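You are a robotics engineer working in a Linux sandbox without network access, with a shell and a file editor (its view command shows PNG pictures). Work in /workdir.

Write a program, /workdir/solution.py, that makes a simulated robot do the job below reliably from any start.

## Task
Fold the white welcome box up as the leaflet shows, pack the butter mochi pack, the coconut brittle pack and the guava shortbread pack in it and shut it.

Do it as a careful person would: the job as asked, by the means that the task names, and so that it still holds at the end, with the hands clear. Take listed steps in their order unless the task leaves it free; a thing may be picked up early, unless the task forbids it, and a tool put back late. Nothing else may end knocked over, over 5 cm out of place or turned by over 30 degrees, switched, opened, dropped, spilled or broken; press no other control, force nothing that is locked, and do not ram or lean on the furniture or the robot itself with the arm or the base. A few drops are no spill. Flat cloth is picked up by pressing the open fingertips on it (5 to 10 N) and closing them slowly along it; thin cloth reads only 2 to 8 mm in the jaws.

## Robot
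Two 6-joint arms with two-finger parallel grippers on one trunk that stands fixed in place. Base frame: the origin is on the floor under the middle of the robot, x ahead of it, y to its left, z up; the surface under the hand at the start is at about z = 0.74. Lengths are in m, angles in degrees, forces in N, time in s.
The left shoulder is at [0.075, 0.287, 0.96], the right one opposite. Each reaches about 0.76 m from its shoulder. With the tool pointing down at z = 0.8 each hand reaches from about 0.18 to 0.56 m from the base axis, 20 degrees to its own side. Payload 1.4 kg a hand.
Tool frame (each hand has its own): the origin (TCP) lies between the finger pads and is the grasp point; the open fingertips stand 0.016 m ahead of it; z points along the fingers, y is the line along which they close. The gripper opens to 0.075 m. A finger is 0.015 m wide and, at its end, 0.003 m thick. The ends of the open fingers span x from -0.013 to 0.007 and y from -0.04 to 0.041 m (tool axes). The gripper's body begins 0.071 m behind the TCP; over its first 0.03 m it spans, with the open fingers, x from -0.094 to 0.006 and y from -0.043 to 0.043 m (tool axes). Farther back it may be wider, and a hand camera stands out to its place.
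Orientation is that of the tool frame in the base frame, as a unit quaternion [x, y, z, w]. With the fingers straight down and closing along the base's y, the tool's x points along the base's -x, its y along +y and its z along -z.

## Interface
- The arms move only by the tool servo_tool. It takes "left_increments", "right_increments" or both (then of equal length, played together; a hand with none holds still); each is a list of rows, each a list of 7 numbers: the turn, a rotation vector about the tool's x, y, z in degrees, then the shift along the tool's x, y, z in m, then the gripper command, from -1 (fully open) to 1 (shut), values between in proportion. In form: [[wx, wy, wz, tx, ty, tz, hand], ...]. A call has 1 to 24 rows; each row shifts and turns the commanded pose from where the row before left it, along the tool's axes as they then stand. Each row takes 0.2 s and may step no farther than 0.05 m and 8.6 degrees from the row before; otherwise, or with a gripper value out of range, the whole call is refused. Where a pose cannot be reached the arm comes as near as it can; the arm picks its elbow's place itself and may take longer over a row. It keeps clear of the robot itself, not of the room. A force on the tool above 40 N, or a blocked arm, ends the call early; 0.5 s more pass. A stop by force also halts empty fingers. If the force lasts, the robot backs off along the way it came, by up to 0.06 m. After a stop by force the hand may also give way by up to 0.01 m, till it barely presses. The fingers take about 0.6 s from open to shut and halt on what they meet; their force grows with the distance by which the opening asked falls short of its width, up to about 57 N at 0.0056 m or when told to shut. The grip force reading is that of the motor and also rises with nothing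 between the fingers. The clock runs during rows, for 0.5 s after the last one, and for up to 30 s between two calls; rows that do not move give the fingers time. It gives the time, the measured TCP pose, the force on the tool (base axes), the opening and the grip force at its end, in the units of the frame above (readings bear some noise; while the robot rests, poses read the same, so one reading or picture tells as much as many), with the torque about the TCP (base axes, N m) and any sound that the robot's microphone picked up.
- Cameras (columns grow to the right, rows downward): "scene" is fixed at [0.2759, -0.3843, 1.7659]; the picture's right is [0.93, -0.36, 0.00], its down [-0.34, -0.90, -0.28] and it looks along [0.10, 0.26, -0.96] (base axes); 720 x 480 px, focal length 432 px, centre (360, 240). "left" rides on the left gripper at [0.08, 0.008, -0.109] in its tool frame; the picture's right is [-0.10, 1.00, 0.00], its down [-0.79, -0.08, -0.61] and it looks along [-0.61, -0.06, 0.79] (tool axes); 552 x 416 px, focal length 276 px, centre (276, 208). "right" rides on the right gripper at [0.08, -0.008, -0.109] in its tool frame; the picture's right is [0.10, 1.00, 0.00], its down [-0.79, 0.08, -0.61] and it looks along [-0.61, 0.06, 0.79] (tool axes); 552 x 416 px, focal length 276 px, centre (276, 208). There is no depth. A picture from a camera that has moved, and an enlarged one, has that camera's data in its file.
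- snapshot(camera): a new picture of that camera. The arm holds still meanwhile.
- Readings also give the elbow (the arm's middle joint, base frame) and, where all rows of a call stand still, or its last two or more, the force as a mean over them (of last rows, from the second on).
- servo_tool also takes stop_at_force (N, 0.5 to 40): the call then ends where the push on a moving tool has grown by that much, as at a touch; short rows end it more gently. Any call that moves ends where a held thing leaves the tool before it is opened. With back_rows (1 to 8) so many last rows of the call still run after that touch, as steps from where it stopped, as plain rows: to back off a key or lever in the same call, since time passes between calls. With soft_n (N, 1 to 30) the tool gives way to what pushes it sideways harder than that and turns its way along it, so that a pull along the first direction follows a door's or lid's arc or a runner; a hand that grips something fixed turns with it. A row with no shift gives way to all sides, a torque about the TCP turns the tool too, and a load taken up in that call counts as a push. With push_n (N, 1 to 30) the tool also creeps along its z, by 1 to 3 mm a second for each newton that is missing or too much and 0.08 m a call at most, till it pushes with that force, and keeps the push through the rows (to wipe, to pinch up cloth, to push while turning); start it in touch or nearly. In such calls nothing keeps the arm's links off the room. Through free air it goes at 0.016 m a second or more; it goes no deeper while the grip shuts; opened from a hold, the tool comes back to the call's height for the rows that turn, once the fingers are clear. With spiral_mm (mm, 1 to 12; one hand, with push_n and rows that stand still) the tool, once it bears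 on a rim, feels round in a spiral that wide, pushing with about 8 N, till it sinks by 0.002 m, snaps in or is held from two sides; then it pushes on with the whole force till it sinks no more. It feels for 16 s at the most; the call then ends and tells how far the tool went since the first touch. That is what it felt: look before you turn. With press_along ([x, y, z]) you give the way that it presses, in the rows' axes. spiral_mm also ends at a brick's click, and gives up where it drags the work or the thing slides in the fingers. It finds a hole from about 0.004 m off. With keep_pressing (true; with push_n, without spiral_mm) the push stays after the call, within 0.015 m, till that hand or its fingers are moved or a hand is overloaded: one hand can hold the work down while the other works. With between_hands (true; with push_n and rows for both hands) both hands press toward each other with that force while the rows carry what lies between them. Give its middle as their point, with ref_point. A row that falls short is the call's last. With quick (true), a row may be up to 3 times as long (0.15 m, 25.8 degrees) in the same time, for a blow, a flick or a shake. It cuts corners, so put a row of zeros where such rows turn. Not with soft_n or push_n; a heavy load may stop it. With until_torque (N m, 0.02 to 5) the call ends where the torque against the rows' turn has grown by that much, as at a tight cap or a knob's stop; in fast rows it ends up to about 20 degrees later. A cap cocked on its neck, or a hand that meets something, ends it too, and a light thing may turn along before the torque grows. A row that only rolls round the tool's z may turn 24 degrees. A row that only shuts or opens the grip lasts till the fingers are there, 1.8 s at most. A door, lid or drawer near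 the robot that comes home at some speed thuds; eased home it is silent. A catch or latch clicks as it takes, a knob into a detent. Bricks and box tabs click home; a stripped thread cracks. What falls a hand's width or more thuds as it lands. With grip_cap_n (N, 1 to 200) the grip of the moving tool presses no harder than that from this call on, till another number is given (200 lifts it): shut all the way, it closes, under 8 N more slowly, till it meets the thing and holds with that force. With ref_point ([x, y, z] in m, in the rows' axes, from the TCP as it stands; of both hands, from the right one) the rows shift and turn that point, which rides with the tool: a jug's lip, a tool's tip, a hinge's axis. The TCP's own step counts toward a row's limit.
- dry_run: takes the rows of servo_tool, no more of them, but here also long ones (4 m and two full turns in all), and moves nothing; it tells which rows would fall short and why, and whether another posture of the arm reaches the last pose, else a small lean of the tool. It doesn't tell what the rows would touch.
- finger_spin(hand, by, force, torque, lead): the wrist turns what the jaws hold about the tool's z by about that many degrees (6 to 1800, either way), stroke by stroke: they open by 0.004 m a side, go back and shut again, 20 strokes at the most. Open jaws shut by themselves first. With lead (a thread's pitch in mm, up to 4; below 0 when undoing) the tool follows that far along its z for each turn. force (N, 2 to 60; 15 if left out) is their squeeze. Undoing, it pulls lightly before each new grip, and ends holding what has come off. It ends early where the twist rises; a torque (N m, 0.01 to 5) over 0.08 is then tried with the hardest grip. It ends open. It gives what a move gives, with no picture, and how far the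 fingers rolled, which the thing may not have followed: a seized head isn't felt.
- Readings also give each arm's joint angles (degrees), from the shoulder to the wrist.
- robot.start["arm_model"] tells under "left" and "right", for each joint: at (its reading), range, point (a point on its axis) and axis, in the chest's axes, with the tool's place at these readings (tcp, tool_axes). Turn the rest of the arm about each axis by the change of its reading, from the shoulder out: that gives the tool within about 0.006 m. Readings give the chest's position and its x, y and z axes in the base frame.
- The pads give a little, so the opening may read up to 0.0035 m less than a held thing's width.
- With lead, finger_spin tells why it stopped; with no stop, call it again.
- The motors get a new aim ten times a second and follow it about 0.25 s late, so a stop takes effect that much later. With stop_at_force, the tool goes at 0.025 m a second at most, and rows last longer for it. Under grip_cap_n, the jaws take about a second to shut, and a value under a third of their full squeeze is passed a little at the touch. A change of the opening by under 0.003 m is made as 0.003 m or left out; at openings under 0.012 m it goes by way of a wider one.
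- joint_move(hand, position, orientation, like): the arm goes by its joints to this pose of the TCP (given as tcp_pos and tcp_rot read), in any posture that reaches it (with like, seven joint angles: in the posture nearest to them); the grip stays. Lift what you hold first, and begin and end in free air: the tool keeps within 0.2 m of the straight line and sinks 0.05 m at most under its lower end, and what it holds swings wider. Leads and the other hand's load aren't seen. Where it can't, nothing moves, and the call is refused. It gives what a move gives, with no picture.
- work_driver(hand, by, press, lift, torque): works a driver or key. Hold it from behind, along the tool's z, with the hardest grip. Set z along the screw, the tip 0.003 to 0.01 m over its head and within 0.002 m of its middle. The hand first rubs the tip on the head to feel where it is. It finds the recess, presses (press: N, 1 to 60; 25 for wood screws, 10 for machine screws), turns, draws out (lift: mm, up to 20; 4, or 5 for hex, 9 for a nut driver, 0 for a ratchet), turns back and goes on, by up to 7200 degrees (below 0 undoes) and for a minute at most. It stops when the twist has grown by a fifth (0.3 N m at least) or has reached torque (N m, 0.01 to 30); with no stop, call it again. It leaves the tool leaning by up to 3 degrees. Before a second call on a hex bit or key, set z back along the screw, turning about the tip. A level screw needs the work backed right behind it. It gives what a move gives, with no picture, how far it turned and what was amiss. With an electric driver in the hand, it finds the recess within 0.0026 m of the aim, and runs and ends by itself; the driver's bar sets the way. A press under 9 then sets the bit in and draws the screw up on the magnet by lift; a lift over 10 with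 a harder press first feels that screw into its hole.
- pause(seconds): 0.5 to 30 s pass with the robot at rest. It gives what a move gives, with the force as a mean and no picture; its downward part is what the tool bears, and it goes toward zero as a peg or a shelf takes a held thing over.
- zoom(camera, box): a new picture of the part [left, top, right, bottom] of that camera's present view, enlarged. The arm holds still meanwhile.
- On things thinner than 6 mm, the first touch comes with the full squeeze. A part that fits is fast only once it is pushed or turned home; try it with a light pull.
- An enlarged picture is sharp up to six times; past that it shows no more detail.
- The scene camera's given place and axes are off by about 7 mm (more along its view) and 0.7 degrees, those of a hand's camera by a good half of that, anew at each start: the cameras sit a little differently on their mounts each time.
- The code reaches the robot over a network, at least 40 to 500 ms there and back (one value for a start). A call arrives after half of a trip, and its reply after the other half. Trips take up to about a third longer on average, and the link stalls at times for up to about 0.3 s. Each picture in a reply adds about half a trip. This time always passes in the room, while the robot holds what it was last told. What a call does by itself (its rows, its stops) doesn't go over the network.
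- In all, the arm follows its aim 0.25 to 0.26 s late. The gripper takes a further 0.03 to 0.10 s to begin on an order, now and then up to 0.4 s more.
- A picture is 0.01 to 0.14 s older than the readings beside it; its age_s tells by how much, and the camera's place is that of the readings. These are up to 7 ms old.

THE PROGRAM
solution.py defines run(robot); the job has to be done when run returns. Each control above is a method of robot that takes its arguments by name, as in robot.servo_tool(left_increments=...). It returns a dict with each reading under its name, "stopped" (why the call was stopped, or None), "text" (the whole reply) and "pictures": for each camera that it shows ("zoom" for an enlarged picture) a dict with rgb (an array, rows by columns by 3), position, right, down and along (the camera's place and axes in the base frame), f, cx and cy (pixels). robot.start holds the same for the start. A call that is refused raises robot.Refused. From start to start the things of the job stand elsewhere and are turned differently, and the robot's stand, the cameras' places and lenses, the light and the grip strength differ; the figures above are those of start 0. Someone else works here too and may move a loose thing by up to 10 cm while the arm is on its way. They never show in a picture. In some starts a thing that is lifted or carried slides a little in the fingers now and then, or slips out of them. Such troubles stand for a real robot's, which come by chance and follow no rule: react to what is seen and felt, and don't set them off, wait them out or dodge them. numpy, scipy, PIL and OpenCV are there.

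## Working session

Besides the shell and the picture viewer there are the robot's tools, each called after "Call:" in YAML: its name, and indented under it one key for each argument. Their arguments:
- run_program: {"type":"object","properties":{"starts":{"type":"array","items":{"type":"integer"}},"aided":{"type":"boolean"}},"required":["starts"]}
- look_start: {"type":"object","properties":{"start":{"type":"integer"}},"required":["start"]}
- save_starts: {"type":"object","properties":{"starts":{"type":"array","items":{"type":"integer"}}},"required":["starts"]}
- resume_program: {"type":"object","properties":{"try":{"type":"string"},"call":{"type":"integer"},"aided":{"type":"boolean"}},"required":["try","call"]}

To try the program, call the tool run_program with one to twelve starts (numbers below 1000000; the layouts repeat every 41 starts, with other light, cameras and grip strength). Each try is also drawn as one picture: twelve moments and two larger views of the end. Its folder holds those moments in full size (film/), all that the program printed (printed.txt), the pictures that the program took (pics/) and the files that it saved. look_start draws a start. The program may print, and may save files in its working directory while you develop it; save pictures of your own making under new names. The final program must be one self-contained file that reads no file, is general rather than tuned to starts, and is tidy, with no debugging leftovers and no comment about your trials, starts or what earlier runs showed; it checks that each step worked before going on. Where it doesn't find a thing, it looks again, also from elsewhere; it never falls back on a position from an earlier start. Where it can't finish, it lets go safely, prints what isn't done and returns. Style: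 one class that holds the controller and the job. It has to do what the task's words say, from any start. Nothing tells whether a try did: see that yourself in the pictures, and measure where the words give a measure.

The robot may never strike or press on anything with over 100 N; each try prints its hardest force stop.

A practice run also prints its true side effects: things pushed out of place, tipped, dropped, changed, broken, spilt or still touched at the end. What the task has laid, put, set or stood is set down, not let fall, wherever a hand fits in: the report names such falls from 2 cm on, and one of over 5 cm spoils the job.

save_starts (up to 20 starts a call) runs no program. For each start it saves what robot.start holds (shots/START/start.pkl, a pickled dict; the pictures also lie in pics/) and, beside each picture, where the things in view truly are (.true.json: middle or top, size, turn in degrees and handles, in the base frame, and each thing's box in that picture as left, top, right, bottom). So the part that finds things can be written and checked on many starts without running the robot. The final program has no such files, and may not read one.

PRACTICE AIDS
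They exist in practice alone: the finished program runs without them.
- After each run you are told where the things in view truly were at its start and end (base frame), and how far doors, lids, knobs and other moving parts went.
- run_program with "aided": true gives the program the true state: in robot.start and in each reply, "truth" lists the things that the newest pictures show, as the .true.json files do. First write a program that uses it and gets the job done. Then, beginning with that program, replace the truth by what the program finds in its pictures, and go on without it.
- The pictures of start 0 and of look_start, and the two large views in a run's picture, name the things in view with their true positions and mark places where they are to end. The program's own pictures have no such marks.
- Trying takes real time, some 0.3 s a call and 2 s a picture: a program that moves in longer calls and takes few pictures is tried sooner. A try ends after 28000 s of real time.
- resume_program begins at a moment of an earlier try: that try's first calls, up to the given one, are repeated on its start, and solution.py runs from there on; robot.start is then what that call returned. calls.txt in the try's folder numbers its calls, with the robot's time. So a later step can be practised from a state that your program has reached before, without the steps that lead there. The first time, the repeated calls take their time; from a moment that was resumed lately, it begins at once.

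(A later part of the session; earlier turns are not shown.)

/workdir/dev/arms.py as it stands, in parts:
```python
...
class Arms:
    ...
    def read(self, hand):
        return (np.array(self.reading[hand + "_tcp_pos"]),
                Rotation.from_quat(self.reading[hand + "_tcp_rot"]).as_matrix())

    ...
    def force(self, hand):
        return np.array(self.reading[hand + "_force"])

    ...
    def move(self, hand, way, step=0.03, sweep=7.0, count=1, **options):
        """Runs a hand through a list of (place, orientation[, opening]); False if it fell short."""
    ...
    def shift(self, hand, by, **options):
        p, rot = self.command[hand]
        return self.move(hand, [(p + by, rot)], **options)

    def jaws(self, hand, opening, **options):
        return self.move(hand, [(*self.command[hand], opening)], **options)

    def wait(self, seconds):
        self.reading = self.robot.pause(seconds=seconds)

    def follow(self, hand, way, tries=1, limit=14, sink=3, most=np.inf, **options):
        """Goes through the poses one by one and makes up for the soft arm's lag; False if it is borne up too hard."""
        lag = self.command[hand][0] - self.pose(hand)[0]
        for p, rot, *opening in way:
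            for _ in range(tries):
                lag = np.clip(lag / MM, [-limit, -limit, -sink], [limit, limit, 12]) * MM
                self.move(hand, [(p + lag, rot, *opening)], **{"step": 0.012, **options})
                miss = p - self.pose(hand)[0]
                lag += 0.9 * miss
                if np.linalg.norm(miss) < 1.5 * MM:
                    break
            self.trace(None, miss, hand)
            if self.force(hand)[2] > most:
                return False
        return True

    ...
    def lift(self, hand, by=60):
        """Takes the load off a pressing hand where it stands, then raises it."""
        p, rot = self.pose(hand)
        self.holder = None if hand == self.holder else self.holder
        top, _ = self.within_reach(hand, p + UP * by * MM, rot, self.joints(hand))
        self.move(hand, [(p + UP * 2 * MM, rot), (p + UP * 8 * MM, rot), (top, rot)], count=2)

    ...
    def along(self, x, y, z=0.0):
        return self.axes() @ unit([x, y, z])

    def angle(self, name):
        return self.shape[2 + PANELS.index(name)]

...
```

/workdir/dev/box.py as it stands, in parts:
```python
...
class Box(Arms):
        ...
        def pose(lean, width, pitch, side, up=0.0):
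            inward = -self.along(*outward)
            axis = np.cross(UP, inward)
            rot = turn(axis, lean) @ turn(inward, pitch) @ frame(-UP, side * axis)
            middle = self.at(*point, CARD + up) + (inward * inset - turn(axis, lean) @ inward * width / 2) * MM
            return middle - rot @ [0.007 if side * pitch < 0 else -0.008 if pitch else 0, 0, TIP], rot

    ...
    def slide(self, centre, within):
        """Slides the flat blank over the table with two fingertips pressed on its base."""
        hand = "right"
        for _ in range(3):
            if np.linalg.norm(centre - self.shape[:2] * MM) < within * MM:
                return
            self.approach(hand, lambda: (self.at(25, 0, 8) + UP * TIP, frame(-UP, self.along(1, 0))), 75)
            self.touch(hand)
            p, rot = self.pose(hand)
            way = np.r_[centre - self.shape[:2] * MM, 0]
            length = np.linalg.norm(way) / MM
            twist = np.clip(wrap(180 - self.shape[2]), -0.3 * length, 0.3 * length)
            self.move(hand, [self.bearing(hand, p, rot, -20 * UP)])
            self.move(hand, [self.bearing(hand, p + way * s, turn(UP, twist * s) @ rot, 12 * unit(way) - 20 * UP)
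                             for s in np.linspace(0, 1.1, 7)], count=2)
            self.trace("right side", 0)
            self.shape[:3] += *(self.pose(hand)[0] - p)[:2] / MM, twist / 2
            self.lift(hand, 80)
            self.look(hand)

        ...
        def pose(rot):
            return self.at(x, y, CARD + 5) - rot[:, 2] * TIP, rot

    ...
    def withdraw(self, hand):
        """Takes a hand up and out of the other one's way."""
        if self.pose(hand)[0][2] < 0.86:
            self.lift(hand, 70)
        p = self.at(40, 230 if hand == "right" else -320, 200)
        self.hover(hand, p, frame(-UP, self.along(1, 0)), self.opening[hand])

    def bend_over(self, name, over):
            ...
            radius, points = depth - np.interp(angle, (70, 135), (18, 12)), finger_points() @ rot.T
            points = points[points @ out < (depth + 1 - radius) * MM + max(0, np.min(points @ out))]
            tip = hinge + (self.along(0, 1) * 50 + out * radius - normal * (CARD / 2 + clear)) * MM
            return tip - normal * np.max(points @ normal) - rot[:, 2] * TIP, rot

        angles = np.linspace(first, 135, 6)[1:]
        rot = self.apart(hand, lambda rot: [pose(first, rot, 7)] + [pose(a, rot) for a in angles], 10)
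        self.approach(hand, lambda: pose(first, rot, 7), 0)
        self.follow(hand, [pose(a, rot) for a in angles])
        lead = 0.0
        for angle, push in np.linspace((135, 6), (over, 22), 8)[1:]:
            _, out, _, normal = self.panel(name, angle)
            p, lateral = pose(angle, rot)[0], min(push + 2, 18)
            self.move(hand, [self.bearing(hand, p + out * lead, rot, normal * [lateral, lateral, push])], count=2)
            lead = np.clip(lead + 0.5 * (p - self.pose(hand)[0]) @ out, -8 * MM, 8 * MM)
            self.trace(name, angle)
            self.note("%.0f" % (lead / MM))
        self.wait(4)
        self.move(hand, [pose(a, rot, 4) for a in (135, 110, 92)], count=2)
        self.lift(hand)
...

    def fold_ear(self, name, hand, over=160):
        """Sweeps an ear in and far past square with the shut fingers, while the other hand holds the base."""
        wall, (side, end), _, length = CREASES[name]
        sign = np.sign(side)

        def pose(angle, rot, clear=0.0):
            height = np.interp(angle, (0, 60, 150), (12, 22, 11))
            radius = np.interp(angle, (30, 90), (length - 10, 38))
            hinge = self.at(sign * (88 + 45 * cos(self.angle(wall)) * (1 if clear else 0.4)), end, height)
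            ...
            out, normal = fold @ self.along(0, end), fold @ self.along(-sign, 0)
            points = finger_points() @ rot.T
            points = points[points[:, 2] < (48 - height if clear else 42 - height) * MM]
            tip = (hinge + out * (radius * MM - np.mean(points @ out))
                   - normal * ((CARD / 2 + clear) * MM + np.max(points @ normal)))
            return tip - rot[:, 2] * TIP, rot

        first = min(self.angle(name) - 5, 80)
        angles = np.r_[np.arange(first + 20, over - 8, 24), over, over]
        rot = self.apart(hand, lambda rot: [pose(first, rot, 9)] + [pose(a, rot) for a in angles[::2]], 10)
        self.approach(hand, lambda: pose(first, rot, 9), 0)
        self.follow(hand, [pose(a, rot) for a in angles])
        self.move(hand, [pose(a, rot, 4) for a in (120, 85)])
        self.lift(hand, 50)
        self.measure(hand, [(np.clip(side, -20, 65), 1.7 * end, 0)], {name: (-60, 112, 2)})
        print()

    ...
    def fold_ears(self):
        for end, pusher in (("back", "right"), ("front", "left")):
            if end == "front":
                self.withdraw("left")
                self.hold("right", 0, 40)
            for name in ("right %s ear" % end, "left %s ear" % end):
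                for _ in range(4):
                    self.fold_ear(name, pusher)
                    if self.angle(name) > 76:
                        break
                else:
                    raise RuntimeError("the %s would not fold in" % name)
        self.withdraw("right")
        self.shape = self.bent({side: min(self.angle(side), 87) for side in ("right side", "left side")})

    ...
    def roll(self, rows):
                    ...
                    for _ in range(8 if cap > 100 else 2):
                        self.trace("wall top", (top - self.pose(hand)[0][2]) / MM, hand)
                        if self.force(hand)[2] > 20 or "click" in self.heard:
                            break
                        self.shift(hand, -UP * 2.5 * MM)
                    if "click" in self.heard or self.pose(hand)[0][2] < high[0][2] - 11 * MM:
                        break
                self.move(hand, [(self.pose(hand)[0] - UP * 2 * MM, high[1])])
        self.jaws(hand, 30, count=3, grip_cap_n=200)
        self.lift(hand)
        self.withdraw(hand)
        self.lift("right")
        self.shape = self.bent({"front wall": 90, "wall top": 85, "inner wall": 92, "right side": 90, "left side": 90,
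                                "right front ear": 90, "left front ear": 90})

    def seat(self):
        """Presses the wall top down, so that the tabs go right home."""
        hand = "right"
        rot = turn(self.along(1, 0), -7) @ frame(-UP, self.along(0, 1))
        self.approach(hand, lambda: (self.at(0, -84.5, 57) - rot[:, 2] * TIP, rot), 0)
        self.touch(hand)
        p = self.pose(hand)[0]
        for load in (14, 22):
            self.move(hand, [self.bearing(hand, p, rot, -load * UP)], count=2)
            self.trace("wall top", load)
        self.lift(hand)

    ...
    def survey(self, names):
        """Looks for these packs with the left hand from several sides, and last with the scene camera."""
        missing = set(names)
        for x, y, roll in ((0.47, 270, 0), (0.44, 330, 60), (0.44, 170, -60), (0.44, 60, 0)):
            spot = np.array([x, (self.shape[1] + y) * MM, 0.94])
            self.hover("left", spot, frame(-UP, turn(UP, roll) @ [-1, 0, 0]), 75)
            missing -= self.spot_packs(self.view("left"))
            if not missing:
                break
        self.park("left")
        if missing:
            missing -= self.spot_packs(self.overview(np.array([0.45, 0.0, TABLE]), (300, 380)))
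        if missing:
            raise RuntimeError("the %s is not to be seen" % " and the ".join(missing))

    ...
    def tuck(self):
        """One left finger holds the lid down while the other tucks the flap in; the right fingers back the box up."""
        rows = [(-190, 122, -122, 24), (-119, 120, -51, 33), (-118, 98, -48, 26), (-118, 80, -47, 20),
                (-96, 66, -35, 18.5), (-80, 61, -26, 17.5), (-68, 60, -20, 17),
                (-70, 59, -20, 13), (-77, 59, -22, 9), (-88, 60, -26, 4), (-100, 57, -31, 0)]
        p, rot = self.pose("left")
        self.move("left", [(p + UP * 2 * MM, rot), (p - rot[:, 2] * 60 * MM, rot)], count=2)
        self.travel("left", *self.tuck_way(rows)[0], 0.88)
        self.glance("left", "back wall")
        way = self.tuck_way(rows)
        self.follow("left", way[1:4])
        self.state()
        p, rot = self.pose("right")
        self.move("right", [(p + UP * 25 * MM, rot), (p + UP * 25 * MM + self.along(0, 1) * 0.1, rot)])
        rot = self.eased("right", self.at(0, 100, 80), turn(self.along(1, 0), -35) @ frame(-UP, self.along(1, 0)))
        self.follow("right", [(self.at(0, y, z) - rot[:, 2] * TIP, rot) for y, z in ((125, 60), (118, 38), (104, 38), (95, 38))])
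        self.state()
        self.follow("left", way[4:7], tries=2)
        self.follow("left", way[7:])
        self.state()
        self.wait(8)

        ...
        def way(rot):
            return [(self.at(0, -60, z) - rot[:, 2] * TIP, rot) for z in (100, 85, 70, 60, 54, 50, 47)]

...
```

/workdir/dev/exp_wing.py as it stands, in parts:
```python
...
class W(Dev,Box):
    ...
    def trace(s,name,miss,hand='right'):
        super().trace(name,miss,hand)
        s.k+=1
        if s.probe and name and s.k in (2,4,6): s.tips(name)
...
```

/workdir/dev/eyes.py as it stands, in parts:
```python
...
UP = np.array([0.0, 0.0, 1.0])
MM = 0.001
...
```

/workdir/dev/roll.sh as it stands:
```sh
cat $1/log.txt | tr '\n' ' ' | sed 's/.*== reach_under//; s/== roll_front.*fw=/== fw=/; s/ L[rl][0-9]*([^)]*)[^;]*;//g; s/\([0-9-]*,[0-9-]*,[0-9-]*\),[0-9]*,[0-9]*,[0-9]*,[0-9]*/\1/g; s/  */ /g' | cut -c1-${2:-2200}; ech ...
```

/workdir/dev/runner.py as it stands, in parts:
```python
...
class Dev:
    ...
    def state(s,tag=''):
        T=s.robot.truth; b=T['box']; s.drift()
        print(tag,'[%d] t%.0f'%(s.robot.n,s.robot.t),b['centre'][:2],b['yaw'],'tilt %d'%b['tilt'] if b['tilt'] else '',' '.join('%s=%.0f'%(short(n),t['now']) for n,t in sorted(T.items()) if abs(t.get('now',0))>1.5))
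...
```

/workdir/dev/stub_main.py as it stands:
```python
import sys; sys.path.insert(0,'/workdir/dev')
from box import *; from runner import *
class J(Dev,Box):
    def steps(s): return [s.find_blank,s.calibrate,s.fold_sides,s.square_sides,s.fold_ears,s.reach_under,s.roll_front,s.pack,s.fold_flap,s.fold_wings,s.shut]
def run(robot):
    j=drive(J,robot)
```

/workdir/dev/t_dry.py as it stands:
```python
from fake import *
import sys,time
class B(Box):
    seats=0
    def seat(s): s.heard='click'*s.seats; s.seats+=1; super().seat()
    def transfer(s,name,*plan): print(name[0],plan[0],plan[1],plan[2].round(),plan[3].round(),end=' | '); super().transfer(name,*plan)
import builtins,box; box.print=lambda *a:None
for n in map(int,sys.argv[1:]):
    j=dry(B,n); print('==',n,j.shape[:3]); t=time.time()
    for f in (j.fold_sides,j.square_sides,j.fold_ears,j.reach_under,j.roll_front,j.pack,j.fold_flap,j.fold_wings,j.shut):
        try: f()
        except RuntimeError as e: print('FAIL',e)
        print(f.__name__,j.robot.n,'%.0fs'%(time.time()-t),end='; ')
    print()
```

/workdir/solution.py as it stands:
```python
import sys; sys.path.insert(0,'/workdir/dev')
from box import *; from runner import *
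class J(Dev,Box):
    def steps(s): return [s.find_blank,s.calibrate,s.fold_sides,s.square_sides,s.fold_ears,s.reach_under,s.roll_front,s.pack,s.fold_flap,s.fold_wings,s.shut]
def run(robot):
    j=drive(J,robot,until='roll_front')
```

```bash
cd /workdir; bash dev/roll.sh $(ls -d runs/* | tail -1)
```

```text
0:89/w0/F22 47,2,2 d3 F-3; 60,4,3 d1 F-4; 74,4,3 d3 F0; 90,4,3 d2 F0; 91,19,12 d3 F4; 91,54,12 d3 F4; 91,70,12 d3 F4; 90,79,10 d9 F4; 88,97,14 d9 F6; 88,98,34 d9 F8; 88,98,50 d9 F6; 89,98,57 d9 F5; 0:90,71,109/w9/F7 101:90,68,112/w9/F-3<-1,3,0> cap 200 g53; 0:90,68,112/w9/F-2 0:90,68,112/w9/F-1 1:90,68,112/w9/F-0 1:90,68,112/w9/F2 2:90,68,112/w9/F4 2:90,68,112/w9/F8 2:90,68,112/w9/F11 3:90,68,112/w9/F14 cap 18 g18; 4:90,72,108/w9/F16 4:90,74,107/w9/F20 >>750 heard: click, click cap 14 g16; 6:90,80,100/w9/F21 14:90,90,89/w0/F16 22:90,94,87/w0/F23 == fw=89 iw=87 lbe=84 lfe=90 ls=91 rbe=87 rfe=90 rs=90 wt=92 
```

```bash
cd /workdir/dev; python - <<'E'
s=open('box.py').read()
old=s[s.index("        for _ in range(3):\n            if \"click\" not in self.heard:"):s.index("        self.jaws(hand, 30, count=3, grip_cap_n=200)\n        self.lift(hand)\n        self.withdraw(hand)")]
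new='''        for _ in range(3):
            if "click" not in self.heard:
                self.draw_down(*high[:2])
'''
s=s.replace(old,new)
s=s.replace('''    def seat(self):''','''    def draw_down(self, p, rot):
        """Bears down on the clamped walls and eases the grip till the fingers slip and drag the inner one along."""
        hand = "left"
        self.jaws(hand, 16, count=3, grip_cap_n=200)
        self.move(hand, [(p, rot, 16), (p, rot, 0)], count=4)
        self.trace("wall top", 101, hand)
        for cap in [22] * 8 + [18] * 3 + [15, 15, 12, 12, 9, 9, 6, 6]:
            self.shift(hand, -UP * 2.5 * MM * (self.force(hand)[2] < 21), grip_cap_n=cap)
            self.trace("wall top", cap, hand)
            if "click" in self.heard or self.pose(hand)[0][2] < p[2] - 11 * MM:
                break
        self.move(hand, [(self.pose(hand)[0] - UP * 2 * MM, rot)])

    def seat(self):''')
# ears
s=s.replace("def fold_ear(self, name, hand, over=160):","def fold_ear(self, name, hand, dwell):")
s=s.replace("angles = np.r_[np.arange(first + 20, over - 8, 24), over, over]","angles = np.r_[np.arange(first + 20, 152, 24), 160, 160]")
s=s.replace('''        self.follow(hand, [pose(a, rot) for a in angles])
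        self.move(hand, [pose(a, rot, 4) for a in (120, 85)])''','''        self.follow(hand, [pose(a, rot) for a in angles])
        if dwell:
            self.wait(dwell)
        self.move(hand, [pose(a, rot, 4) for a in (120, 85)])''')
s=s.replace('''for end, pusher in (("back", "right"), ("front", "left")):''','''for end, pusher, dwell, rest in (("back", "right", 3, 83), ("front", "left", 0, 76)):''')
s=s.replace('''                    self.fold_ear(name, pusher)
                    if self.angle(name) > 76:''','''                    self.fold_ear(name, pusher, dwell)
                    if self.angle(name) > rest:''')
# survey
s=s.replace("((0.47, 270, 0), (0.44, 330, 60), (0.44, 170, -60), (0.44, 60, 0))","((0.47, 270, 0), (0.34, 270, 0), (0.44, 330, 60), (0.44, 170, -60), (0.44, 60, 0), (0.32, 130, 0))")
open('box.py','w').write(s)
E
cd ..; for n in 19 17 16 13 1; do echo "## $n"; sed -n '/== fold_wings/,$p' runs/093_start$n/log.txt | tail -n +2 | tr '\n' ' ' | sed 's/ L[rl][0-9]*([^)]*)[^;]*;//g; s/\[0[^]]*\]//g; s/[lr][bf]e=[0-9]* //g; s/\(fw\|iw\|ls\|rs\|wt\)=[0-9]* //g; s/  */ /g' | cut -c1-1700; echo; done
```

```text
## 19
 lean 25; 3,-2,68 d5 F-4; 9,1,68 d11 F-1<-1,1,-2>; 23,13,68 d7 F-0<1,3,1>; 48,11,68 d5 F-1<2,1,0>; 66,8,68 d4 F-1; >>1178 right : row 2 (row 2: joint 4 at its end ; short by 0.009 m and 1.0 degrees) 71,8,68 d22 F-1; 54,20,68 d6 F4; 32,20,68 d6 F3; <0,-2,0> Pb(450,32,177)e(2,18,1) Pc(452,-23,176)e(7,16,0) Pg(455,-75,178)e(15,14,2) M bw=26+2 l=5-3;26,5,68 d4 F-1; 26,5,68 d2 F-2; 34,8,68 d2 F-3; 45,10,68 d2 F-1; 55,12,68 d2 F-2; 65,14,68 d3 F-1; 76,16,68 d4 F-0; 87,16,68 d1 F2; 90,28,68 d1 F2; 90,39,68 d3 F1; 90,49,68 d3 F4; 90,57,68 d2 F3<-1,-2,0>; 90,64,68 d2 F3; 90,65,68 d2 F-1; 90,65,68 d1 F1; 90,68,68 d3 F2; [1213] t1783 176.0 bw=90 llw=95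 l=68 lf=68 rlw=95 90,68,68 d3 F3; 90,68,68 d1 F2; 90,68,68 d1 F2; 90,68,68 d1 F2; [1218] t1789 176.0 bw=90 llw=95 l=68 lf=68 rlw=95 90,70,68 d0 F0; >>1221 stopped in row 2 (left hand): the held thing left the tool 85,74,79 d5 F6<1,-2,0>; >>1223 stopped in row 1 (left hand): the held thing left the tool 85,73,87 d8 F10<-1,-3,0>; 85,73,86 d19 F20; 86,79,75 d24 F26<0,-3,0>; 90,86,35 d12 F5<3,2,-1>; 90,89,1 d5 F9; [1228] t1803 175.0 bw=90 llw=94 l=89 rlw=93 <0,5,0> Pb(446,30,176)e(-2,18,0) Pc(446,-25,177)e(1,15,2) Pg(448,-76,177)e(7,17,2) M bw=45+7 l=49+13; [1253] t1859 175.0 bw=45 llw=94 l=49 lf=22 rlw=93 45,103,-50 d13 F20<14,10,-7>; 45,104,-53 d11 F22; <4,80,3> Pb(466,133,173)e(-6,18,2) Pc(460,81,172)e(-1,20,2) Pg(456,32,171)e(0,18,1) M bw=12+4 l=50-6; [1280] t1916 171.0 bw=12 llw=95 l=50 lf=-2 rlw=95 12,50,-2 d2 F1; 12,50,-2 d1 F-0; 18,55,-2 d1 F-0; 21,61,-2 d1 F1; 22,72,-2 d1 F-1; 22,82,-2 d1 F-0; 35,79,-2 d3 F3; 47,80,-2 d4 F4; 47,88,-2 d2 F1; 47,93,-2 d3 F2; 47,99,-2 d4 F3; 47,104,-2 d5 F2; 50,105,-2 d2 F-2; 50,105,-2 d1 F1; 50,108

## 17
 lean 25; <1,-2,0>3,-3,64 d6 F-4; 5,-3,64 d13 F-3<-2,2,-1>; 15,4,64 d14 F0<2,5,-1>; 47,1,64 d5 F-1<3,1,1>; 67,-1,64 d2 F-3; 83,-2,64 d3 F-2; 55,17,64 d9 F4<-1,-3,0>; 27,30,64 d9 F2<-1,-3,2>; Pb(452,-27,4)e(7,6,0) Pg(453,-131,4)e(3,4,1) Pc(460,-77,2)e(13,6,0) M bw=30-2 l=9+3;30,9,64 d4 F-2; 30,9,64 d1 F-0; 40,10,64 d3 F-0; 49,12,64 d2 F-0; 58,15,64 d3 F-0; 67,16,64 d2 F0; 76,18,64 d3 F2; 85,21,64 d2 F-0; 90,28,64 d2 F2; 90,39,64 d2 F1; 90,49,64 d3 F3; 90,56,64 d2 F4; 90,64,64 d1 F3; 90,65,64 d1 F-1; 90,65,64 d2 F1; 90,69,64 d2 F3; [1463] t2627 -176.0 bw=90 llw=98 l=69 lf=64 rlw=96 90,69,64 d1 F2; 90,69,64 d3 F2; 90,69,64 d4 F-2; 90,69,64 d2 F-3; [1468] t2635 -176.0 bw=90 llw=98 l=69 lf=64 rlw=96 90,72,64 d2 F-0; >>1471 stopped in row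 2 (left hand): the held thing left the tool 85,72,75 d9 F6; 84,69,88 d16 F11; 84,70,87 d26 F19<0,-2,0>; 86,79,83 d37 F24<0,-6,0>; 86,77,73 d39 F28<2,-5,-1>; 86,78,81 d49 F28; [1478] t2651 -177.0 tilt 15 bw=86 llw=96 l=78 lf=81 rlw=95 >>1480 stopped in row 8 (left hand): the held thing left the tool <-2,14,0> Pb(449,-36,4)e(8,4,0) Pg(464,-133,3)e(15,4,0) Pc(456,-81,4)e(12,4,1) M bw=49+7 l=45-9; [1494] t2700 -177.0 bw=49 llw=96 l=45 lf=65 rlw=95 49,45,65 d3 F1; 50,45,65 d1 F-2; 53,47,65 d0 F1; 57,48,65 d1 F0; 60,50,65 d2 F-1; 62,53,65 d1 F2; 65,57,65 d2 F-0; 68,57,65 d2 F0; 70,58,65 d3 F3<0,3,0>; 74,58,65 d5 F8; 80,60,65 d6 F7; 83,63,65 d5 F8; 84,70,65 d3 F3; 84,70,65 d2 F-2; 84,70,65 d1 F2; 85,75,65 d1 F3; [1524] t2753 -177.0 bw=85 llw=96 l=75 lf=65 rlw=96 85,75,65 d5 F3; 85,75,65 d2 F2; 85,75,65 d1 F2; 88,72,65 d3 F-2; [1529] t2761 -177.0 bw=88 llw=96 l=72 lf=65 rlw=96 89,73,65 d1 F0; 85,77,72 d3 F7<0,-3,0>; >>1534 stopped in row 1 (left hand)

## 16
 lean 30; 6,-0,66 d4 F-3<0,-2,0>; 14,7,66 d6 F-3; 35,9,66 d1 F-0<0,3,0>; 54,7,66 d3 F0; 68,6,66 d1 F0; 82,5,66 d2 F0; 59,13,66 d4 F2; 42,8,66 d3 F1; Pb(443,-51,0)e(1,-8,-2) Pc(445,-99,1)e(1,-6,-1) Pg(448,-149,2)e(0,-6,0) M bw=32+0 l=-1+1;32,-1,66 d4 F-1; 32,-1,66 d1 F-2; 44,0,66 d3 F-2; 53,2,66 d1 F0; 64,4,66 d1 F-2; 73,6,66 d1 F-1; 83,7,66 d1 F1; 90,12,66 d2 F2; 90,28,66 d2 F3; 90,38,66 d1 F3; 90,49,66 d1 F3; 90,56,66 d1 F2; 90,65,66 d1 F3; 90,66,66 d1 F0; 90,66,66 d1 F-0; 90,68,66 d3 F3; [1153] t2123 -177.0 bw=90 llw=97 l=68 lf=66 rlw=97 90,68,66 d3 F3; 90,68,66 d2 F2; 90,68,66 d3 F-3; 90,68,66 d2 F-2; [1158] t2131 -177.0 bw=90 llw=97 l=68 lf=66 rlw=97 90,71,66 d1 F-1; 84,70,85 d15 F6<0,-2,0>; >>1163 stopped in row 1 (left hand): the held thing left the tool 84,67,91 d17 F9; 83,64,96 d29 F16; 90,83,95 d15 F1; 87,88,90 d6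 F2; 87,90,89 d5 F-2; [1168] t2148 -177.0 bw=87 llw=97 l=90 lf=89 rlw=96 M bw=88+2 l=94-4; [1184] t2195 -177.0 bw=88 llw=97 l=94 lf=85 rlw=96 == shut [1186] t2202 -177.0 bw=88 llw=97 l=94 lf=85 rlw=96 

## 13
 lean 30; 5,-1,68 d4 F-2; 13,6,68 d6 F-2; 26,14,68 d4 F-0; 54,6,68 d4 F-1<1,3,-1>; 68,5,68 d1 F-2; 84,3,68 d1 F-1; 60,13,68 d5 F2; 41,8,68 d3 F1; Pc(443,-121,177)e(-3,5,0) Pb(444,-69,178)e(-4,7,0) Pg(438,-169,179)e(-5,5,1)<0,-2,0> M bw=32-0 l=-0+0;32,-0,68 d3 F-1; 32,-0,68 d1 F-2; 42,1,68 d2 F-1; 53,2,68 d1 F-2; 63,4,68 d1 F1; 73,6,68 d2 F-1; 83,7,68 d2 F-1; 90,12,68 d2 F0; 90,28,68 d1 F2; 90,38,68 d2 F3; 90,48,68 d1 F3; 90,56,68 d1 F4; 90,64,68 d1 F3; 90,64,68 d1 F-1; 90,64,68 d2 F2; 90,68,68 d1 F2; [1205] t1813 178.0 bw=90 llw=95 l=68 lf=68 rlw=96 90,68,68 d2 F2; 90,68,68 d2 F2; 90,68,68 d3 F-1; 90,69,68 d1 F-2; [1210] t1820 178.0 bw=90 llw=95 l=69 lf=68 rlw=96 88,72,71 d0 F1; 86,77,94 d1 F1; 86,78,113 d1 F2; 86,79,117 d5 F1; 86,83,106 d3 F2; 88,89,90 d5 F-1; 88,91,89 d2 F-1; [1220] t1831 178.0 bw=88 llw=94 l=91 lf=89 rlw=96 M bw=87+3 l=92-2; [1237] t1874 178.0 bw=87 llw=94 l=92 lf=88 rlw=96 == shut [1239] t1880 178.0 bw=87 llw=94 l=92 lf=88 rlw=96 

## 1
 lean 30; <0,-2,0>3,-1,64 d6 F-3; 3,1,64 d10 F-3<-1,1,-2>; 3,9,64 d4 F-2<2,2,1>; 3,4,64 d4 F-1; 3,3,64 d2 F-1; 3,2,64 d3 F-0; 3,16,64 d5 F2; 3,12,64 d3 F3; Pg(476,-121,5)e(6,1,0) Pc(464,-72,2)e(0,2,-1) Pb(456,-25,5)e(-5,1,0) M bw=33-1 l=1+1;33,1,64 d3 F-2; 33,1,64 d2 F-2; 33,2,64 d2 F-2; 33,4,64 d1 F-1; 33,6,64 d1 F-1; 33,7,64 d1 F1; 33,8,64 d1 F1; 33,12,64 d2 F-1; 33,28,64 d1 F2<0,-2,0>; 90,38,64 d2 F3; 90,48,64 d3 F3; 90,56,64 d2 F3; 90,63,64 d2 F4; 90,64,64 d1 F-2; 90,64,64 d1 F4; 90,69,64 d2 F3; [1236] t1929 -174.0 bw=90 llw=98 l=69 lf=64 rlw=96 90,69,64 d2 F2; 90,69,64 d2 F3; 90,69,64 d3 F-2; 90,70,64 d0 F-2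; [1241] t1936 -174.0 bw=90 llw=98 l=70 lf=64 rlw=96 88,74,65 d1 F-0; 86,78,90 d1 F2; 86,80,108 d1 F0; 86,81,111 d3 F2; 86,84,99 d3 F1; 87,89,90 d7 F1; 88,94,86 d2 F-1; [1251] t1948 -174.0 bw=88 llw=98 l=94 lf=86 rlw=96 M bw=88+2 l=94-2; [1267] t1994 -174.0 bw=88 llw=97 l=94 lf=85 rlw=96 == shut [1269] t2000 -174.0 bw=88 llw=97 l=94 lf=85 rlw=96 
```

```bash
cd /workdir/dev; python - <<'E'
s=open('box.py').read()
old=s[s.index("        rows = [(-190, 122, -122, 24)"):s.index("        p, rot = self.pose(\"left\")\n        self.move(\"left\", [(p + UP * 2 * MM, rot), (p - rot")]
new='''        rows = [(-190, 122, -122, 24), (-119, 120, -51, 33), (-118, 104, -48, 26), (-112, 92, -45, 20),
                (-94, 83, -40, 19), (-84, 76, -34, 18.5), (-74, 72, -28, 18), (-67, 68, -22, 17),
                (-70, 62, -20, 13), (-77, 59, -22, 9), (-88, 60, -26, 4), (-100, 57, -31, 0)]
'''
s=s.replace(old,new)
s=s.replace('''        self.follow("left", way[4:7], tries=2)
        self.follow("left", way[7:])
        self.state()
        self.wait(8)''','''        if self.follow("left", way[4:8], tries=2, most=16) and self.follow("left", way[8:], most=20):
            self.wait(8)
        self.state()''')
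open('box.py','w').write(s)
s=open('arms.py').read()
s=s.replace('''                self.move(hand, [(p + lag, rot, *opening)], **{"step": 0.012, **options})
''','''                for _ in range(3):
                    self.move(hand, [(p + lag, rot, *opening)], step=0.012)
                    if "left the tool" not in str(self.reading["stopped"]):
                        break
''').replace("most=np.inf, **options):","most=np.inf):")
open('arms.py','w').write(s)
E
grep -n "follow(.*\(step\|count\|grip_cap\|sweep\)" box.py arms.py; grep -n "stopped" runner.py | head -3; python t_dry.py 7 | cut -c1-600; cp stub_main.py ../solution.py; grep -h "left the tool" ../runs/093_start19/log.txt | head -2 | cut -c1-200
```

```text
18:                if l[-50:-30]!=s.last or 'stopped' in l or len(l)<60: print(' >>%d'%s.n,l[:100])
== 7 [ 433. -182.  203.]
fold_sides 131 2s; square_sides 203 2s; fold_ears 282 3s; reach_under 303 3s; roll_front 430 4s; b left [0, 0, 0] [389. 157. 175.] [430. -32. 180.] | b right [0, 0, 0] [430. -32. 180.] [ 433. -147.  180.] | c left [12, 0, 0] [534. 199. 175.] [430. -32. 180.] | c right [0, 0, 0] [430. -32. 180.] [ 433. -196.  180.] | g left [24, 0, 0] [563.  99. 195.] [430. -32. 180.] | g right [10, 0, 0] [430. -32. 180.] [ 433. -241.  180.] | pack 545 11s; fold_flap 611 12s; fold_wings 786 14s; shut 920 16s; 
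90,70,68 d0 F0;  >>1221 stopped in row 2 (left hand): the held thing left the tool
85,74,79 d5 F6<1,-2,0>;  >>1223 stopped in row 1 (left hand): the held thing left the tool
```

```bash
cd /workdir/dev; sed -i 's/"left the tool" not in str(self.reading\["stopped"\])/"left the tool" not in self.reading["text"]/' arms.py; grep -n "left the tool" arms.py; cp box.py box_v5.py; cp arms.py arms_v6.py
```

```text
209:                    if "left the tool" not in self.reading["text"]:
```

Call:
run_program:
  starts: [0,2,3,4,5,6,7,9,11,12,18,19]
  aided: true

```text
start 0: the program ran to its end; ended at 2375 s after 1377 calls; force stops 0; side effects: none; picture: runs/100_start0/film.png
truly, at the start (base frame, m): white welcome box middle [0.503, -0.211, 0.741], turned 170.0 degrees; butter mochi pack middle [0.438, 0.161, 0.751], turned 90.0 degrees; white welcome box inside top [0.503, -0.213, 0.743], turned 170.0 degrees; coconut brittle pack middle [0.566, 0.03, 0.749], turned -109.0 degrees; guava shortbread pack middle [0.418, 0.014, 0.75], turned 0.0 degrees; white welcome box right side middle [0.394, -0.192, 0.741], turned to 0.0 degrees (shut 90.0, open 0.0); white welcome box right back ear middle [0.374, -0.306, 0.741], turned to 0.0 degrees (shut 90.0, open 0.0); white welcome box right front ear middle [0.414, -0.076, 0.741], turned to -0.0 degrees (shut 90.0, open 0.0); white welcome box back wall middle [0.483, -0.325, 0.741], turned to -0.0 degrees (shut 90.0, open 0.0); white welcome box right lid wing middle [0.364, -0.42, 0.741], turned to 0.0 degrees (shut 90.0, open 0.0); white welcome box front wall middle [0.523, -0.097, 0.741], turned to -0.0 degrees (shut 90.0, open 0.0); white welcome box wall top middle [0.527, -0.07, 0.741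], turned to -0.0 degrees (shut 90.0, open 0.0); white welcome box inner wall middle [0.532, -0.043, 0.741], turned to 0.0 degrees (shut 90.0, open 0.0); white welcome box lid middle [0.464, -0.434, 0.741], turned to 0.0 degrees (shut 90.0, open 0.0); white welcome box left side middle [0.612, -0.23, 0.741], turned to 0.0 degrees (shut 90.0, open 0.0); white welcome box left back ear middle [0.592, -0.343, 0.741], turned to 0.0 degrees (shut 90.0, open 0.0)
truly, at the end (base frame, m): white welcome box middle [0.403, -0.131, 0.741], turned 176.0 degrees; butter mochi pack middle [0.387, -0.069, 0.754], turned 86.0 degrees; white welcome box inside top [0.403, -0.132, 0.743], turned 176.0 degrees; coconut brittle pack middle [0.411, -0.129, 0.752], turned -67.0 degrees; guava shortbread pack middle [0.424, -0.168, 0.753], turned -67.0 degrees; white welcome box lid flap middle [0.395, -0.256, 0.94], turned to -70.9 degrees (shut 90.0, open 0.0); white welcome box lid middle [0.396, -0.253, 0.845], turned to 77.3 degrees (shut 90.0, open 0.0); white welcome box right lid wing middle [0.317, -0.229, 0.845], turned to 95.4 degrees (shut 90.0, open 0.0); white welcome box left lid wing middle [0.476, -0.239, 0.845], turned to 97.7 degrees (shut 90.0, open 0.0); white welcome box right back ear middle [0.337, -0.209, 0.766], turned to 103.6 degrees (shut 90.0, open 0.0); white welcome box back wall middle [0.396, -0.245, 0.751], turned to 22.0 degrees (shut 90.0, open 0.0); white welcome box left back ear middle [0.482, -0.197, 0.766], turned to 170.1 degrees (shut 90.0, open 0.0); white welcome box right side middle [0.316, -0.125, 0.766], turned to 88.7 degrees (shut 90.0, open 0.0); white welcome box left side middle [0.49, -0.136, 0.766], turned to 88.7 degrees (shut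 90.0, open 0.0); white welcome box wall top middle [0.409, -0.042, 0.79], turned to 80.2 degrees (shut 90.0, open 0.0); white welcome box right front ear middle [0.351, -0.039, 0.766], turned to 89.6 degrees (shut 90.0, open 0.0)
truly, parts that move: white welcome box right side turns from 90 (shut) to 0 (open) degrees: 0 at the start, 0 to 160.9 on the way, 88.7 at the end; white welcome box right back ear turns from 90 (shut) to 0 (open) degrees: 0 at the start, -78.6 to 172 on the way, 103.6 at the end; white welcome box right front ear turns from 90 (shut) to 0 (open) degrees: -0 at the start, -78.6 to 150.3 on the way, 89.6 at the end; white welcome box back wall turns from 90 (shut) to 0 (open) degrees: -0 at the start, -0.3 to 90.5 on the way, 22 at the end; white welcome box right lid wing turns from 90 (shut) to 0 (open) degrees: 0 at the start, 0 to 164.6 on the way, 95.4 at the end; white welcome box front wall turns from 90 (shut) to 0 (open) degrees: -0 at the start, -0 to 90.6 on the way, 89.5 at the end; white welcome box wall top turns from 90 (shut) to 0 (open) degrees: -0 at the start, -0 to 97.7 on the way, 80.2 at the end; white welcome box inner wall turns from 90 (shut) to 0 (open) degrees: 0 at the start, 0 to 109.9 on the way, 98.8 at the end
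find_blank@4 calibrate@40 fold_sides@279 square_sides@387 fold_ears@492 reach_under@519 roll_front@591 pack@722 fold_flap@794 fold_wings@1036 FAIL the lid would not stay shut
 [1377] t2374 [0.403, -0.131] 176.0  bw=22 fw=90 iw=99 lbe=170 lfe=90 llw=98 ls=89 l=77 lf=-71 rbe=104 rfe=90 rlw=95 rs=89 wt=80

start 2: the program ran to its end; ended at 979 s after 540 calls; force stops 3, the hardest at 49 N; side effects: wb box is still touched; picture: runs/100_start2/film.png
truly, at the start (base frame, m): white welcome box middle [0.478, -0.1, 0.741], turned 169.0 degrees; butter mochi pack middle [0.445, 0.218, 0.751], turned -91.0 degrees; white welcome box inside top [0.478, -0.102, 0.743], turned 169.0 degrees; coconut brittle pack middle [0.611, 0.229, 0.749], turned -109.0 degrees; guava shortbread pack middle [0.529, 0.146, 0.75], turned -87.0 degrees; white welcome box right side middle [0.369, -0.078, 0.741], turned to 0.0 degrees (shut 90.0, open 0.0); white welcome box right back ear middle [0.347, -0.191, 0.741], turned to 0.0 degrees (shut 90.0, open 0.0); white welcome box right front ear middle [0.392, 0.037, 0.741], turned to -0.0 degrees (shut 90.0, open 0.0); white welcome box back wall middle [0.455, -0.213, 0.741], turned to -0.0 degrees (shut 90.0, open 0.0); white welcome box front wall middle [0.501, 0.014, 0.741], turned to -0.0 degrees (shut 90.0, open 0.0); white welcome box right lid wing middle [0.334, -0.305, 0.741], turned to 0.0 degrees (shut 90.0, open 0.0); white welcome box wall top middle [0.506, 0.041, 0.741], turned to -0.0 degrees (shut 90.0, open 0.0); white welcome box inner wall middle [0.511, 0.067, 0.741], turned to 0.0 degrees (shut 90.0, open 0.0); white welcome box lid middle [0.434, -0.322, 0.741], turned to 0.0 degrees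 (shut 90.0, open 0.0); white welcome box left side middle [0.587, -0.121, 0.741], turned to 0.0 degrees (shut 90.0, open 0.0); white welcome box left back ear middle [0.564, -0.234, 0.741], turned to 0.0 degrees (shut 90.0, open 0.0)
truly, at the end (base frame, m): white welcome box middle [0.397, -0.078, 0.741], turned -171.0 degrees; butter mochi pack middle [0.445, 0.218, 0.751], turned -91.0 degrees; white welcome box inside top [0.397, -0.079, 0.743], turned -171.0 degrees; coconut brittle pack middle [0.611, 0.229, 0.749], turned -109.0 degrees; guava shortbread pack middle [0.529, 0.146, 0.75], turned -87.0 degrees; white welcome box right side middle [0.311, -0.091, 0.766], turned to 89.4 degrees (shut 90.0, open 0.0); white welcome box front wall middle [0.38, 0.037, 0.742], turned to 0.3 degrees (shut 90.0, open 0.0); white welcome box right front ear middle [0.275, 0.014, 0.765], turned to -44.6 degrees (shut 90.0, open 0.0); white welcome box wall top middle [0.375, 0.064, 0.742], turned to -0.0 degrees (shut 90.0, open 0.0); white welcome box left side middle [0.482, -0.065, 0.766], turned to 92.4 degrees (shut 90.0, open 0.0); white welcome box right back ear middle [0.351, -0.174, 0.766], turned to 90.3 degrees (shut 90.0, open 0.0); white welcome box inner wall middle [0.371, 0.091, 0.742], turned to -0.0 degrees (shut 90.0, open 0.0); white welcome box left front ear middle [0.485, 0.046, 0.766], turned to -44.6 degrees (shut 90.0, open 0.0); white welcome box back wall middle [0.414, -0.192, 0.741], turned to 0.0 degrees (shut 90.0, open 0.0); white welcome box left back ear middle [0.49, -0.179, 0.765], turned to 18.8 degrees (shut 90.0, open 0.0); white welcome box lid middle [0.431, -0.301, 0.742], turned to -0.0 degrees (shut 90.0, open 0.0)
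truly, parts that move: white welcome box right side turns from 90 (shut) to 0 (open) degrees: 0 at the start, 0 to 161.6 on the way, 89.4 at the end; white welcome box right back ear turns from 90 (shut) to 0 (open) degrees: 0 at the start, -78.9 to 154.8 on the way, 90.3 at the end; white welcome box right front ear turns from 90 (shut) to 0 (open) degrees: -0 at the start, -78.9 to -0 on the way, -44.6 at the end; white welcome box back wall turns from 90 (shut) to 0 (open) degrees: -0 at the start, -0 to 0.2 on the way, 0 at the end; white welcome box front wall turns from 90 (shut) to 0 (open) degrees: -0 at the start, -0 to 0.3 on the way, 0.3 at the end; white welcome box right lid wing turns from 90 (shut) to 0 (open) degrees: 0 at the start, 0 to 0.1 on the way, 0.1 at the end; white welcome box wall top turns from 90 (shut) to 0 (open) degrees: -0 at the start, -0 to -0 on the way, -0 at the end; white welcome box inner wall turns from 90 (shut) to 0 (open) degrees: 0 at the start, 0 to 0 on the way, -0 at the end
find_blank@4 calibrate@41 fold_sides@324 square_sides@466 FAIL the box is not to be made out
 [540] t978 [0.397, -0.078] -171.0  lbe=19 lfe=-45 ls=92 rbe=90 rfe=-45 rs=89

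start 3: the program ran to its end; ended at 1700 s after 1103 calls; force stops 0; side effects: none; picture: runs/100_start3/film.png
truly, at the start (base frame, m): white welcome box middle [0.464, -0.207, 0.741], turned 154.0 degrees; butter mochi pack middle [0.381, 0.003, 0.751], turned 142.0 degrees; white welcome box inside top [0.463, -0.209, 0.743], turned 154.0 degrees; coconut brittle pack middle [0.549, 0.1, 0.749], turned -106.0 degrees; guava shortbread pack middle [0.527, 0.026, 0.75], turned 94.0 degrees; white welcome box right side middle [0.364, -0.159, 0.741], turned to 0.0 degrees (shut 90.0, open 0.0); white welcome box right front ear middle [0.416, -0.053, 0.741], turned to -0.0 degrees (shut 90.0, open 0.0); white welcome box right back ear middle [0.314, -0.263, 0.741], turned to 0.0 degrees (shut 90.0, open 0.0); white welcome box back wall middle [0.413, -0.312, 0.741], turned to 0.0 degrees (shut 90.0, open 0.0); white welcome box right lid wing middle [0.273, -0.37, 0.741], turned to 0.0 degrees (shut 90.0, open 0.0); white welcome box inner wall middle [0.538, -0.054, 0.741], turned to -0.0 degrees (shut 90.0, open 0.0); white welcome box wall top middle [0.526, -0.078, 0.741], turned to -0.0 degrees (shut 90.0, open 0.0); white welcome box front wall middle [0.514, -0.103, 0.741], turned to -0.0 degrees (shut 90.0, open 0.0); white welcome box lid middle [0.365, -0.411, 0.741], turned to 0.0 degrees (shut 90.0, open 0.0); white welcome box left side middle [0.563, -0.256, 0.741], turned to 0.0 degrees (shut 90.0, open 0.0); white welcome box left back ear middle [0.513, -0.359, 0.741], turned to 0.0 degrees (shut 90.0, open 0.0)
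truly, at the end (base frame, m): white welcome box middle [0.449, -0.129, 0.741], turned -179.0 degrees; butter mochi pack middle [0.454, -0.086, 0.754], turned 91.0 degrees; white welcome box inside top [0.449, -0.13, 0.743], turned -179.0 degrees; coconut brittle pack middle [0.452, -0.138, 0.752], turned -89.0 degrees; guava shortbread pack middle [0.454, -0.189, 0.753], turned 91.0 degrees; white welcome box right back ear middle [0.391, -0.218, 0.765], turned to 89.4 degrees (shut 90.0, open 0.0); white welcome box back wall middle [0.45, -0.221, 0.766], turned to 87.4 degrees (shut 90.0, open 0.0); white welcome box right lid wing middle [0.368, -0.134, 0.77], turned to 94.2 degrees (shut 90.0, open 0.0); white welcome box right side middle [0.362, -0.13, 0.766], turned to 90.2 degrees (shut 90.0, open 0.0); white welcome box left back ear middle [0.51, -0.216, 0.765], turned to 89.4 degrees (shut 90.0, open 0.0); white welcome box lid middle [0.449, -0.136, 0.789], turned to 92.9 degrees (shut 90.0, open 0.0); white welcome box left lid wing middle [0.529, -0.131, 0.77], turned to 94.2 degrees (shut 90.0, open 0.0); white welcome box right front ear middle [0.39, -0.041, 0.765], turned to 89.6 degrees (shut 90.0, open 0.0)
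truly, parts that move: white welcome box right side turns from 90 (shut) to 0 (open) degrees: 0 at the start, 0 to 160.3 on the way, 90.2 at the end; white welcome box right front ear turns from 90 (shut) to 0 (open) degrees: -0 at the start, -76.8 to 151.2 on the way, 89.6 at the end; white welcome box right back ear turns from 90 (shut) to 0 (open) degrees: 0 at the start, -76.8 to 160 on the way, 89.4 at the end; white welcome box back wall turns from 90 (shut) to 0 (open) degrees: 0 at the start, -0.7 to 90.5 on the way, 87.4 at the end; white welcome box right lid wing turns from 90 (shut) to 0 (open) degrees: 0 at the start, 0 to 165.6 on the way, 94.2 at the end; white welcome box inner wall turns from 90 (shut) to 0 (open) degrees: -0 at the start, -0 to 109.8 on the way, 86.4 at the end; white welcome box wall top turns from 90 (shut) to 0 (open) degrees: -0 at the start, -0 to 98 on the way, 92.7 at the end; white welcome box front wall turns from 90 (shut) to 0 (open) degrees: -0 at the start, -0 to 90.6 on the way, 89.4 at the end
find_blank@4 calibrate@41 fold_sides@277 square_sides@390 fold_ears@492 reach_under@519 roll_front@590 pack@708 fold_flap@778 fold_wings@1009 shut@1103
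 [1103] t1700 [0.449, -0.129] -179.0  bw=87 fw=89 iw=86 lbe=89 lfe=90 llw=94 ls=90 l=93 lf=87 rbe=89 rfe=90 rlw=94 rs=90 wt=93

start 4: the program ran to its end; ended at 698 s after 488 calls; force stops 0; side effects: wb box is still touched; picture: runs/100_start4/film.png
truly, at the start (base frame, m): white welcome box middle [0.424, -0.199, 0.741], turned 158.0 degrees; butter mochi pack middle [0.304, 0.16, 0.751], turned 85.0 degrees; white welcome box inside top [0.424, -0.201, 0.743], turned 158.0 degrees; coconut brittle pack middle [0.478, 0.074, 0.749], turned -61.0 degrees; guava shortbread pack middle [0.333, 0.06, 0.75], turned -122.0 degrees; white welcome box right side middle [0.322, -0.157, 0.741], turned to 0.0 degrees (shut 90.0, open 0.0); white welcome box right back ear middle [0.279, -0.264, 0.741], turned to 0.0 degrees (shut 90.0, open 0.0); white welcome box back wall middle [0.381, -0.306, 0.741], turned to -0.0 degrees (shut 90.0, open 0.0); white welcome box right front ear middle [0.367, -0.049, 0.741], turned to -0.0 degrees (shut 90.0, open 0.0); white welcome box front wall middle [0.468, -0.092, 0.741], turned to -0.0 degrees (shut 90.0, open 0.0); white welcome box wall top middle [0.479, -0.067, 0.741], turned to -0.0 degrees (shut 90.0, open 0.0); white welcome box left side middle [0.527, -0.241, 0.741], turned to 0.0 degrees (shut 90.0, open 0.0); white welcome box inner wall middle [0.489, -0.042, 0.741], turned to 0.0 degrees (shut 90.0, open 0.0); white welcome box right lid wing middle [0.244, -0.374, 0.741], turned to 0.0 degrees (shut 90.0, open 0.0); white welcome box left back ear middle [0.483, -0.348, 0.741], turned to 0.0 degrees (shut 90.0, open 0.0); white welcome box lid middle [0.339, -0.409, 0.741],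 turned to 0.0 degrees (shut 90.0, open 0.0)
truly, at the end (base frame, m): white welcome box middle [0.399, -0.181, 0.741], turned -177.0 degrees; butter mochi pack middle [0.304, 0.16, 0.751], turned 85.0 degrees; white welcome box inside top [0.399, -0.183, 0.743], turned -177.0 degrees; coconut brittle pack middle [0.478, 0.074, 0.749], turned -61.0 degrees; guava shortbread pack middle [0.333, 0.061, 0.75], turned -122.0 degrees; white welcome box right side middle [0.312, -0.186, 0.766], turned to 88.2 degrees (shut 90.0, open 0.0); white welcome box front wall middle [0.393, -0.065, 0.742], turned to 0.7 degrees (shut 90.0, open 0.0); white welcome box right front ear middle [0.287, -0.077, 0.765], turned to -41.7 degrees (shut 90.0, open 0.0); white welcome box wall top middle [0.391, -0.038, 0.742], turned to -0.0 degrees (shut 90.0, open 0.0); white welcome box left side middle [0.484, -0.176, 0.766], turned to 93.2 degrees (shut 90.0, open 0.0); white welcome box inner wall middle [0.39, -0.011, 0.742], turned to -0.0 degrees (shut 90.0, open 0.0); white welcome box right back ear middle [0.344, -0.272, 0.766], turned to 90.9 degrees (shut 90.0, open 0.0); white welcome box left front ear middle [0.499, -0.066, 0.767], turned to -44.2 degrees (shut 90.0, open 0.0); white welcome box back wall middle [0.406, -0.296, 0.741], turned to 0.0 degrees (shut 90.0, open 0.0); white welcome box left back ear middle [0.488, -0.291, 0.765], turned to 4.9 degrees (shut 90.0, open 0.0); white welcome box lid middle [0.412, -0.407, 0.741], turned to -0.0 degrees (shut 90.0, open 0.0)
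truly, parts that move: white welcome box right side turns from 90 (shut) to 0 (open) degrees: 0 at the start, 0 to 160.2 on the way, 88.2 at the end; white welcome box right back ear turns from 90 (shut) to 0 (open) degrees: 0 at the start, -76.4 to 157.9 on the way, 90.9 at the end; white welcome box back wall turns from 90 (shut) to 0 (open) degrees: -0 at the start, -6.4 to 0.1 on the way, 0 at the end; white welcome box right front ear turns from 90 (shut) to 0 (open) degrees: -0 at the start, -76.4 to 0.2 on the way, -41.7 at the end; white welcome box front wall turns from 90 (shut) to 0 (open) degrees: -0 at the start, -0 to 1.4 on the way, 0.7 at the end; white welcome box wall top turns from 90 (shut) to 0 (open) degrees: -0 at the start, -0 to -0 on the way, -0 at the end; white welcome box left side turns from 90 (shut) to 0 (open) degrees: 0 at the start, 0 to 161.6 on the way, 93.2 at the end; white welcome box inner wall turns from 90 (shut) to 0 (open) degrees: 0 at the start, 0 to 0 on the way, -0 at the end
find_blank@4 calibrate@44 fold_sides@300 square_sides@436 FAIL the box is not to be made out
 [488] t698 [0.399, -0.181] -177.0  lbe=5 lfe=-44 ls=93 rbe=91 rfe=-42 rs=88

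start 5: the program ran to its end; ended at 1668 s after 1165 calls; force stops 0; side effects: none; picture: runs/100_start5/film.png
truly, at the start (base frame, m): white welcome box middle [0.519, -0.19, 0.741], turned 170.0 degrees; butter mochi pack middle [0.431, 0.134, 0.751], turned 91.0 degrees; white welcome box inside top [0.519, -0.191, 0.743], turned 170.0 degrees; coconut brittle pack middle [0.577, 0.183, 0.749], turned -99.0 degrees; guava shortbread pack middle [0.583, 0.083, 0.75], turned -98.0 degrees; white welcome box right side middle [0.41, -0.171, 0.741], turned to 0.0 degrees (shut 90.0, open 0.0); white welcome box right front ear middle [0.43, -0.056, 0.741], turned to -0.0 degrees (shut 90.0, open 0.0); white welcome box inner wall middle [0.547, -0.022, 0.741], turned to 0.0 degrees (shut 90.0, open 0.0); white welcome box right back ear middle [0.391, -0.285, 0.741], turned to 0.0 degrees (shut 90.0, open 0.0); white welcome box wall top middle [0.543, -0.049, 0.741], turned to -0.0 degrees (shut 90.0, open 0.0); white welcome box front wall middle [0.538, -0.076, 0.741], turned to -0.0 degrees (shut 90.0, open 0.0); white welcome box back wall middle [0.5, -0.304, 0.741], turned to -0.0 degrees (shut 90.0, open 0.0); white welcome box right lid wing middle [0.382, -0.399, 0.741], turned to 0.0 degrees (shut 90.0, open 0.0); white welcome box left front ear middle [0.648, -0.092, 0.741], turned to -0.0 degrees (shut 90.0, open 0.0)
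truly, at the end (base frame, m): white welcome box middle [0.447, -0.084, 0.741], turned 180.0 degrees; butter mochi pack middle [0.45, -0.041, 0.754], turned 90.0 degrees; white welcome box inside top [0.447, -0.085, 0.743], turned 180.0 degrees; coconut brittle pack middle [0.451, -0.093, 0.752], turned -91.0 degrees; guava shortbread pack middle [0.45, -0.146, 0.753], turned -91.0 degrees; white welcome box right back ear middle [0.388, -0.172, 0.766], turned to 89.4 degrees (shut 90.0, open 0.0); white welcome box back wall middle [0.447, -0.176, 0.766], turned to 87.5 degrees (shut 90.0, open 0.0); white welcome box right lid wing middle [0.367, -0.088, 0.769], turned to 96.1 degrees (shut 90.0, open 0.0); white welcome box right side middle [0.361, -0.084, 0.766], turned to 89.9 degrees (shut 90.0, open 0.0); white welcome box left back ear middle [0.507, -0.172, 0.765], turned to 89.4 degrees (shut 90.0, open 0.0); white welcome box lid middle [0.447, -0.091, 0.787], turned to 93.9 degrees (shut 90.0, open 0.0); red syrup bottle middle [0.61, -0.615, 0.803], turned -94.0 degrees
truly, parts that move: white welcome box right side turns from 90 (shut) to 0 (open) degrees: 0 at the start, 0 to 160.3 on the way, 89.9 at the end; white welcome box right front ear turns from 90 (shut) to 0 (open) degrees: -0 at the start, -76.7 to 154.5 on the way, 89.6 at the end; white welcome box inner wall turns from 90 (shut) to 0 (open) degrees: 0 at the start, 0 to 112.4 on the way, 86.9 at the end; white welcome box right back ear turns from 90 (shut) to 0 (open) degrees: 0 at the start, -76.7 to 155.6 on the way, 89.4 at the end; white welcome box wall top turns from 90 (shut) to 0 (open) degrees: -0 at the start, -0 to 97.4 on the way, 92.3 at the end; white welcome box front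 wall turns from 90 (shut) to 0 (open) degrees: -0 at the start, -0 to 90.8 on the way, 89.4 at the end; white welcome box back wall turns from 90 (shut) to 0 (open) degrees: -0 at the start, -0.2 to 90.5 on the way, 87.5 at the end; white welcome box right lid wing turns from 90 (shut) to 0 (open) degrees: 0 at the start, 0 to 167.6 on the way, 96.1 at the end
find_blank@4 calibrate@39 fold_sides@280 square_sides@390 fold_ears@496 reach_under@523 roll_front@597 pack@744 fold_flap@815 fold_wings@1073 shut@1165
 [1165] t1668 [0.447, -0.084] 180.0  bw=88 fw=89 iw=87 lbe=89 lfe=90 llw=95 ls=90 l=94 lf=86 rbe=89 rfe=90 rlw=96 rs=90 wt=92

start 6: the program ran to its end; ended at 1716 s after 1162 calls; force stops 3, the hardest at 54 N; side effects: none; picture: runs/100_start6/film.png
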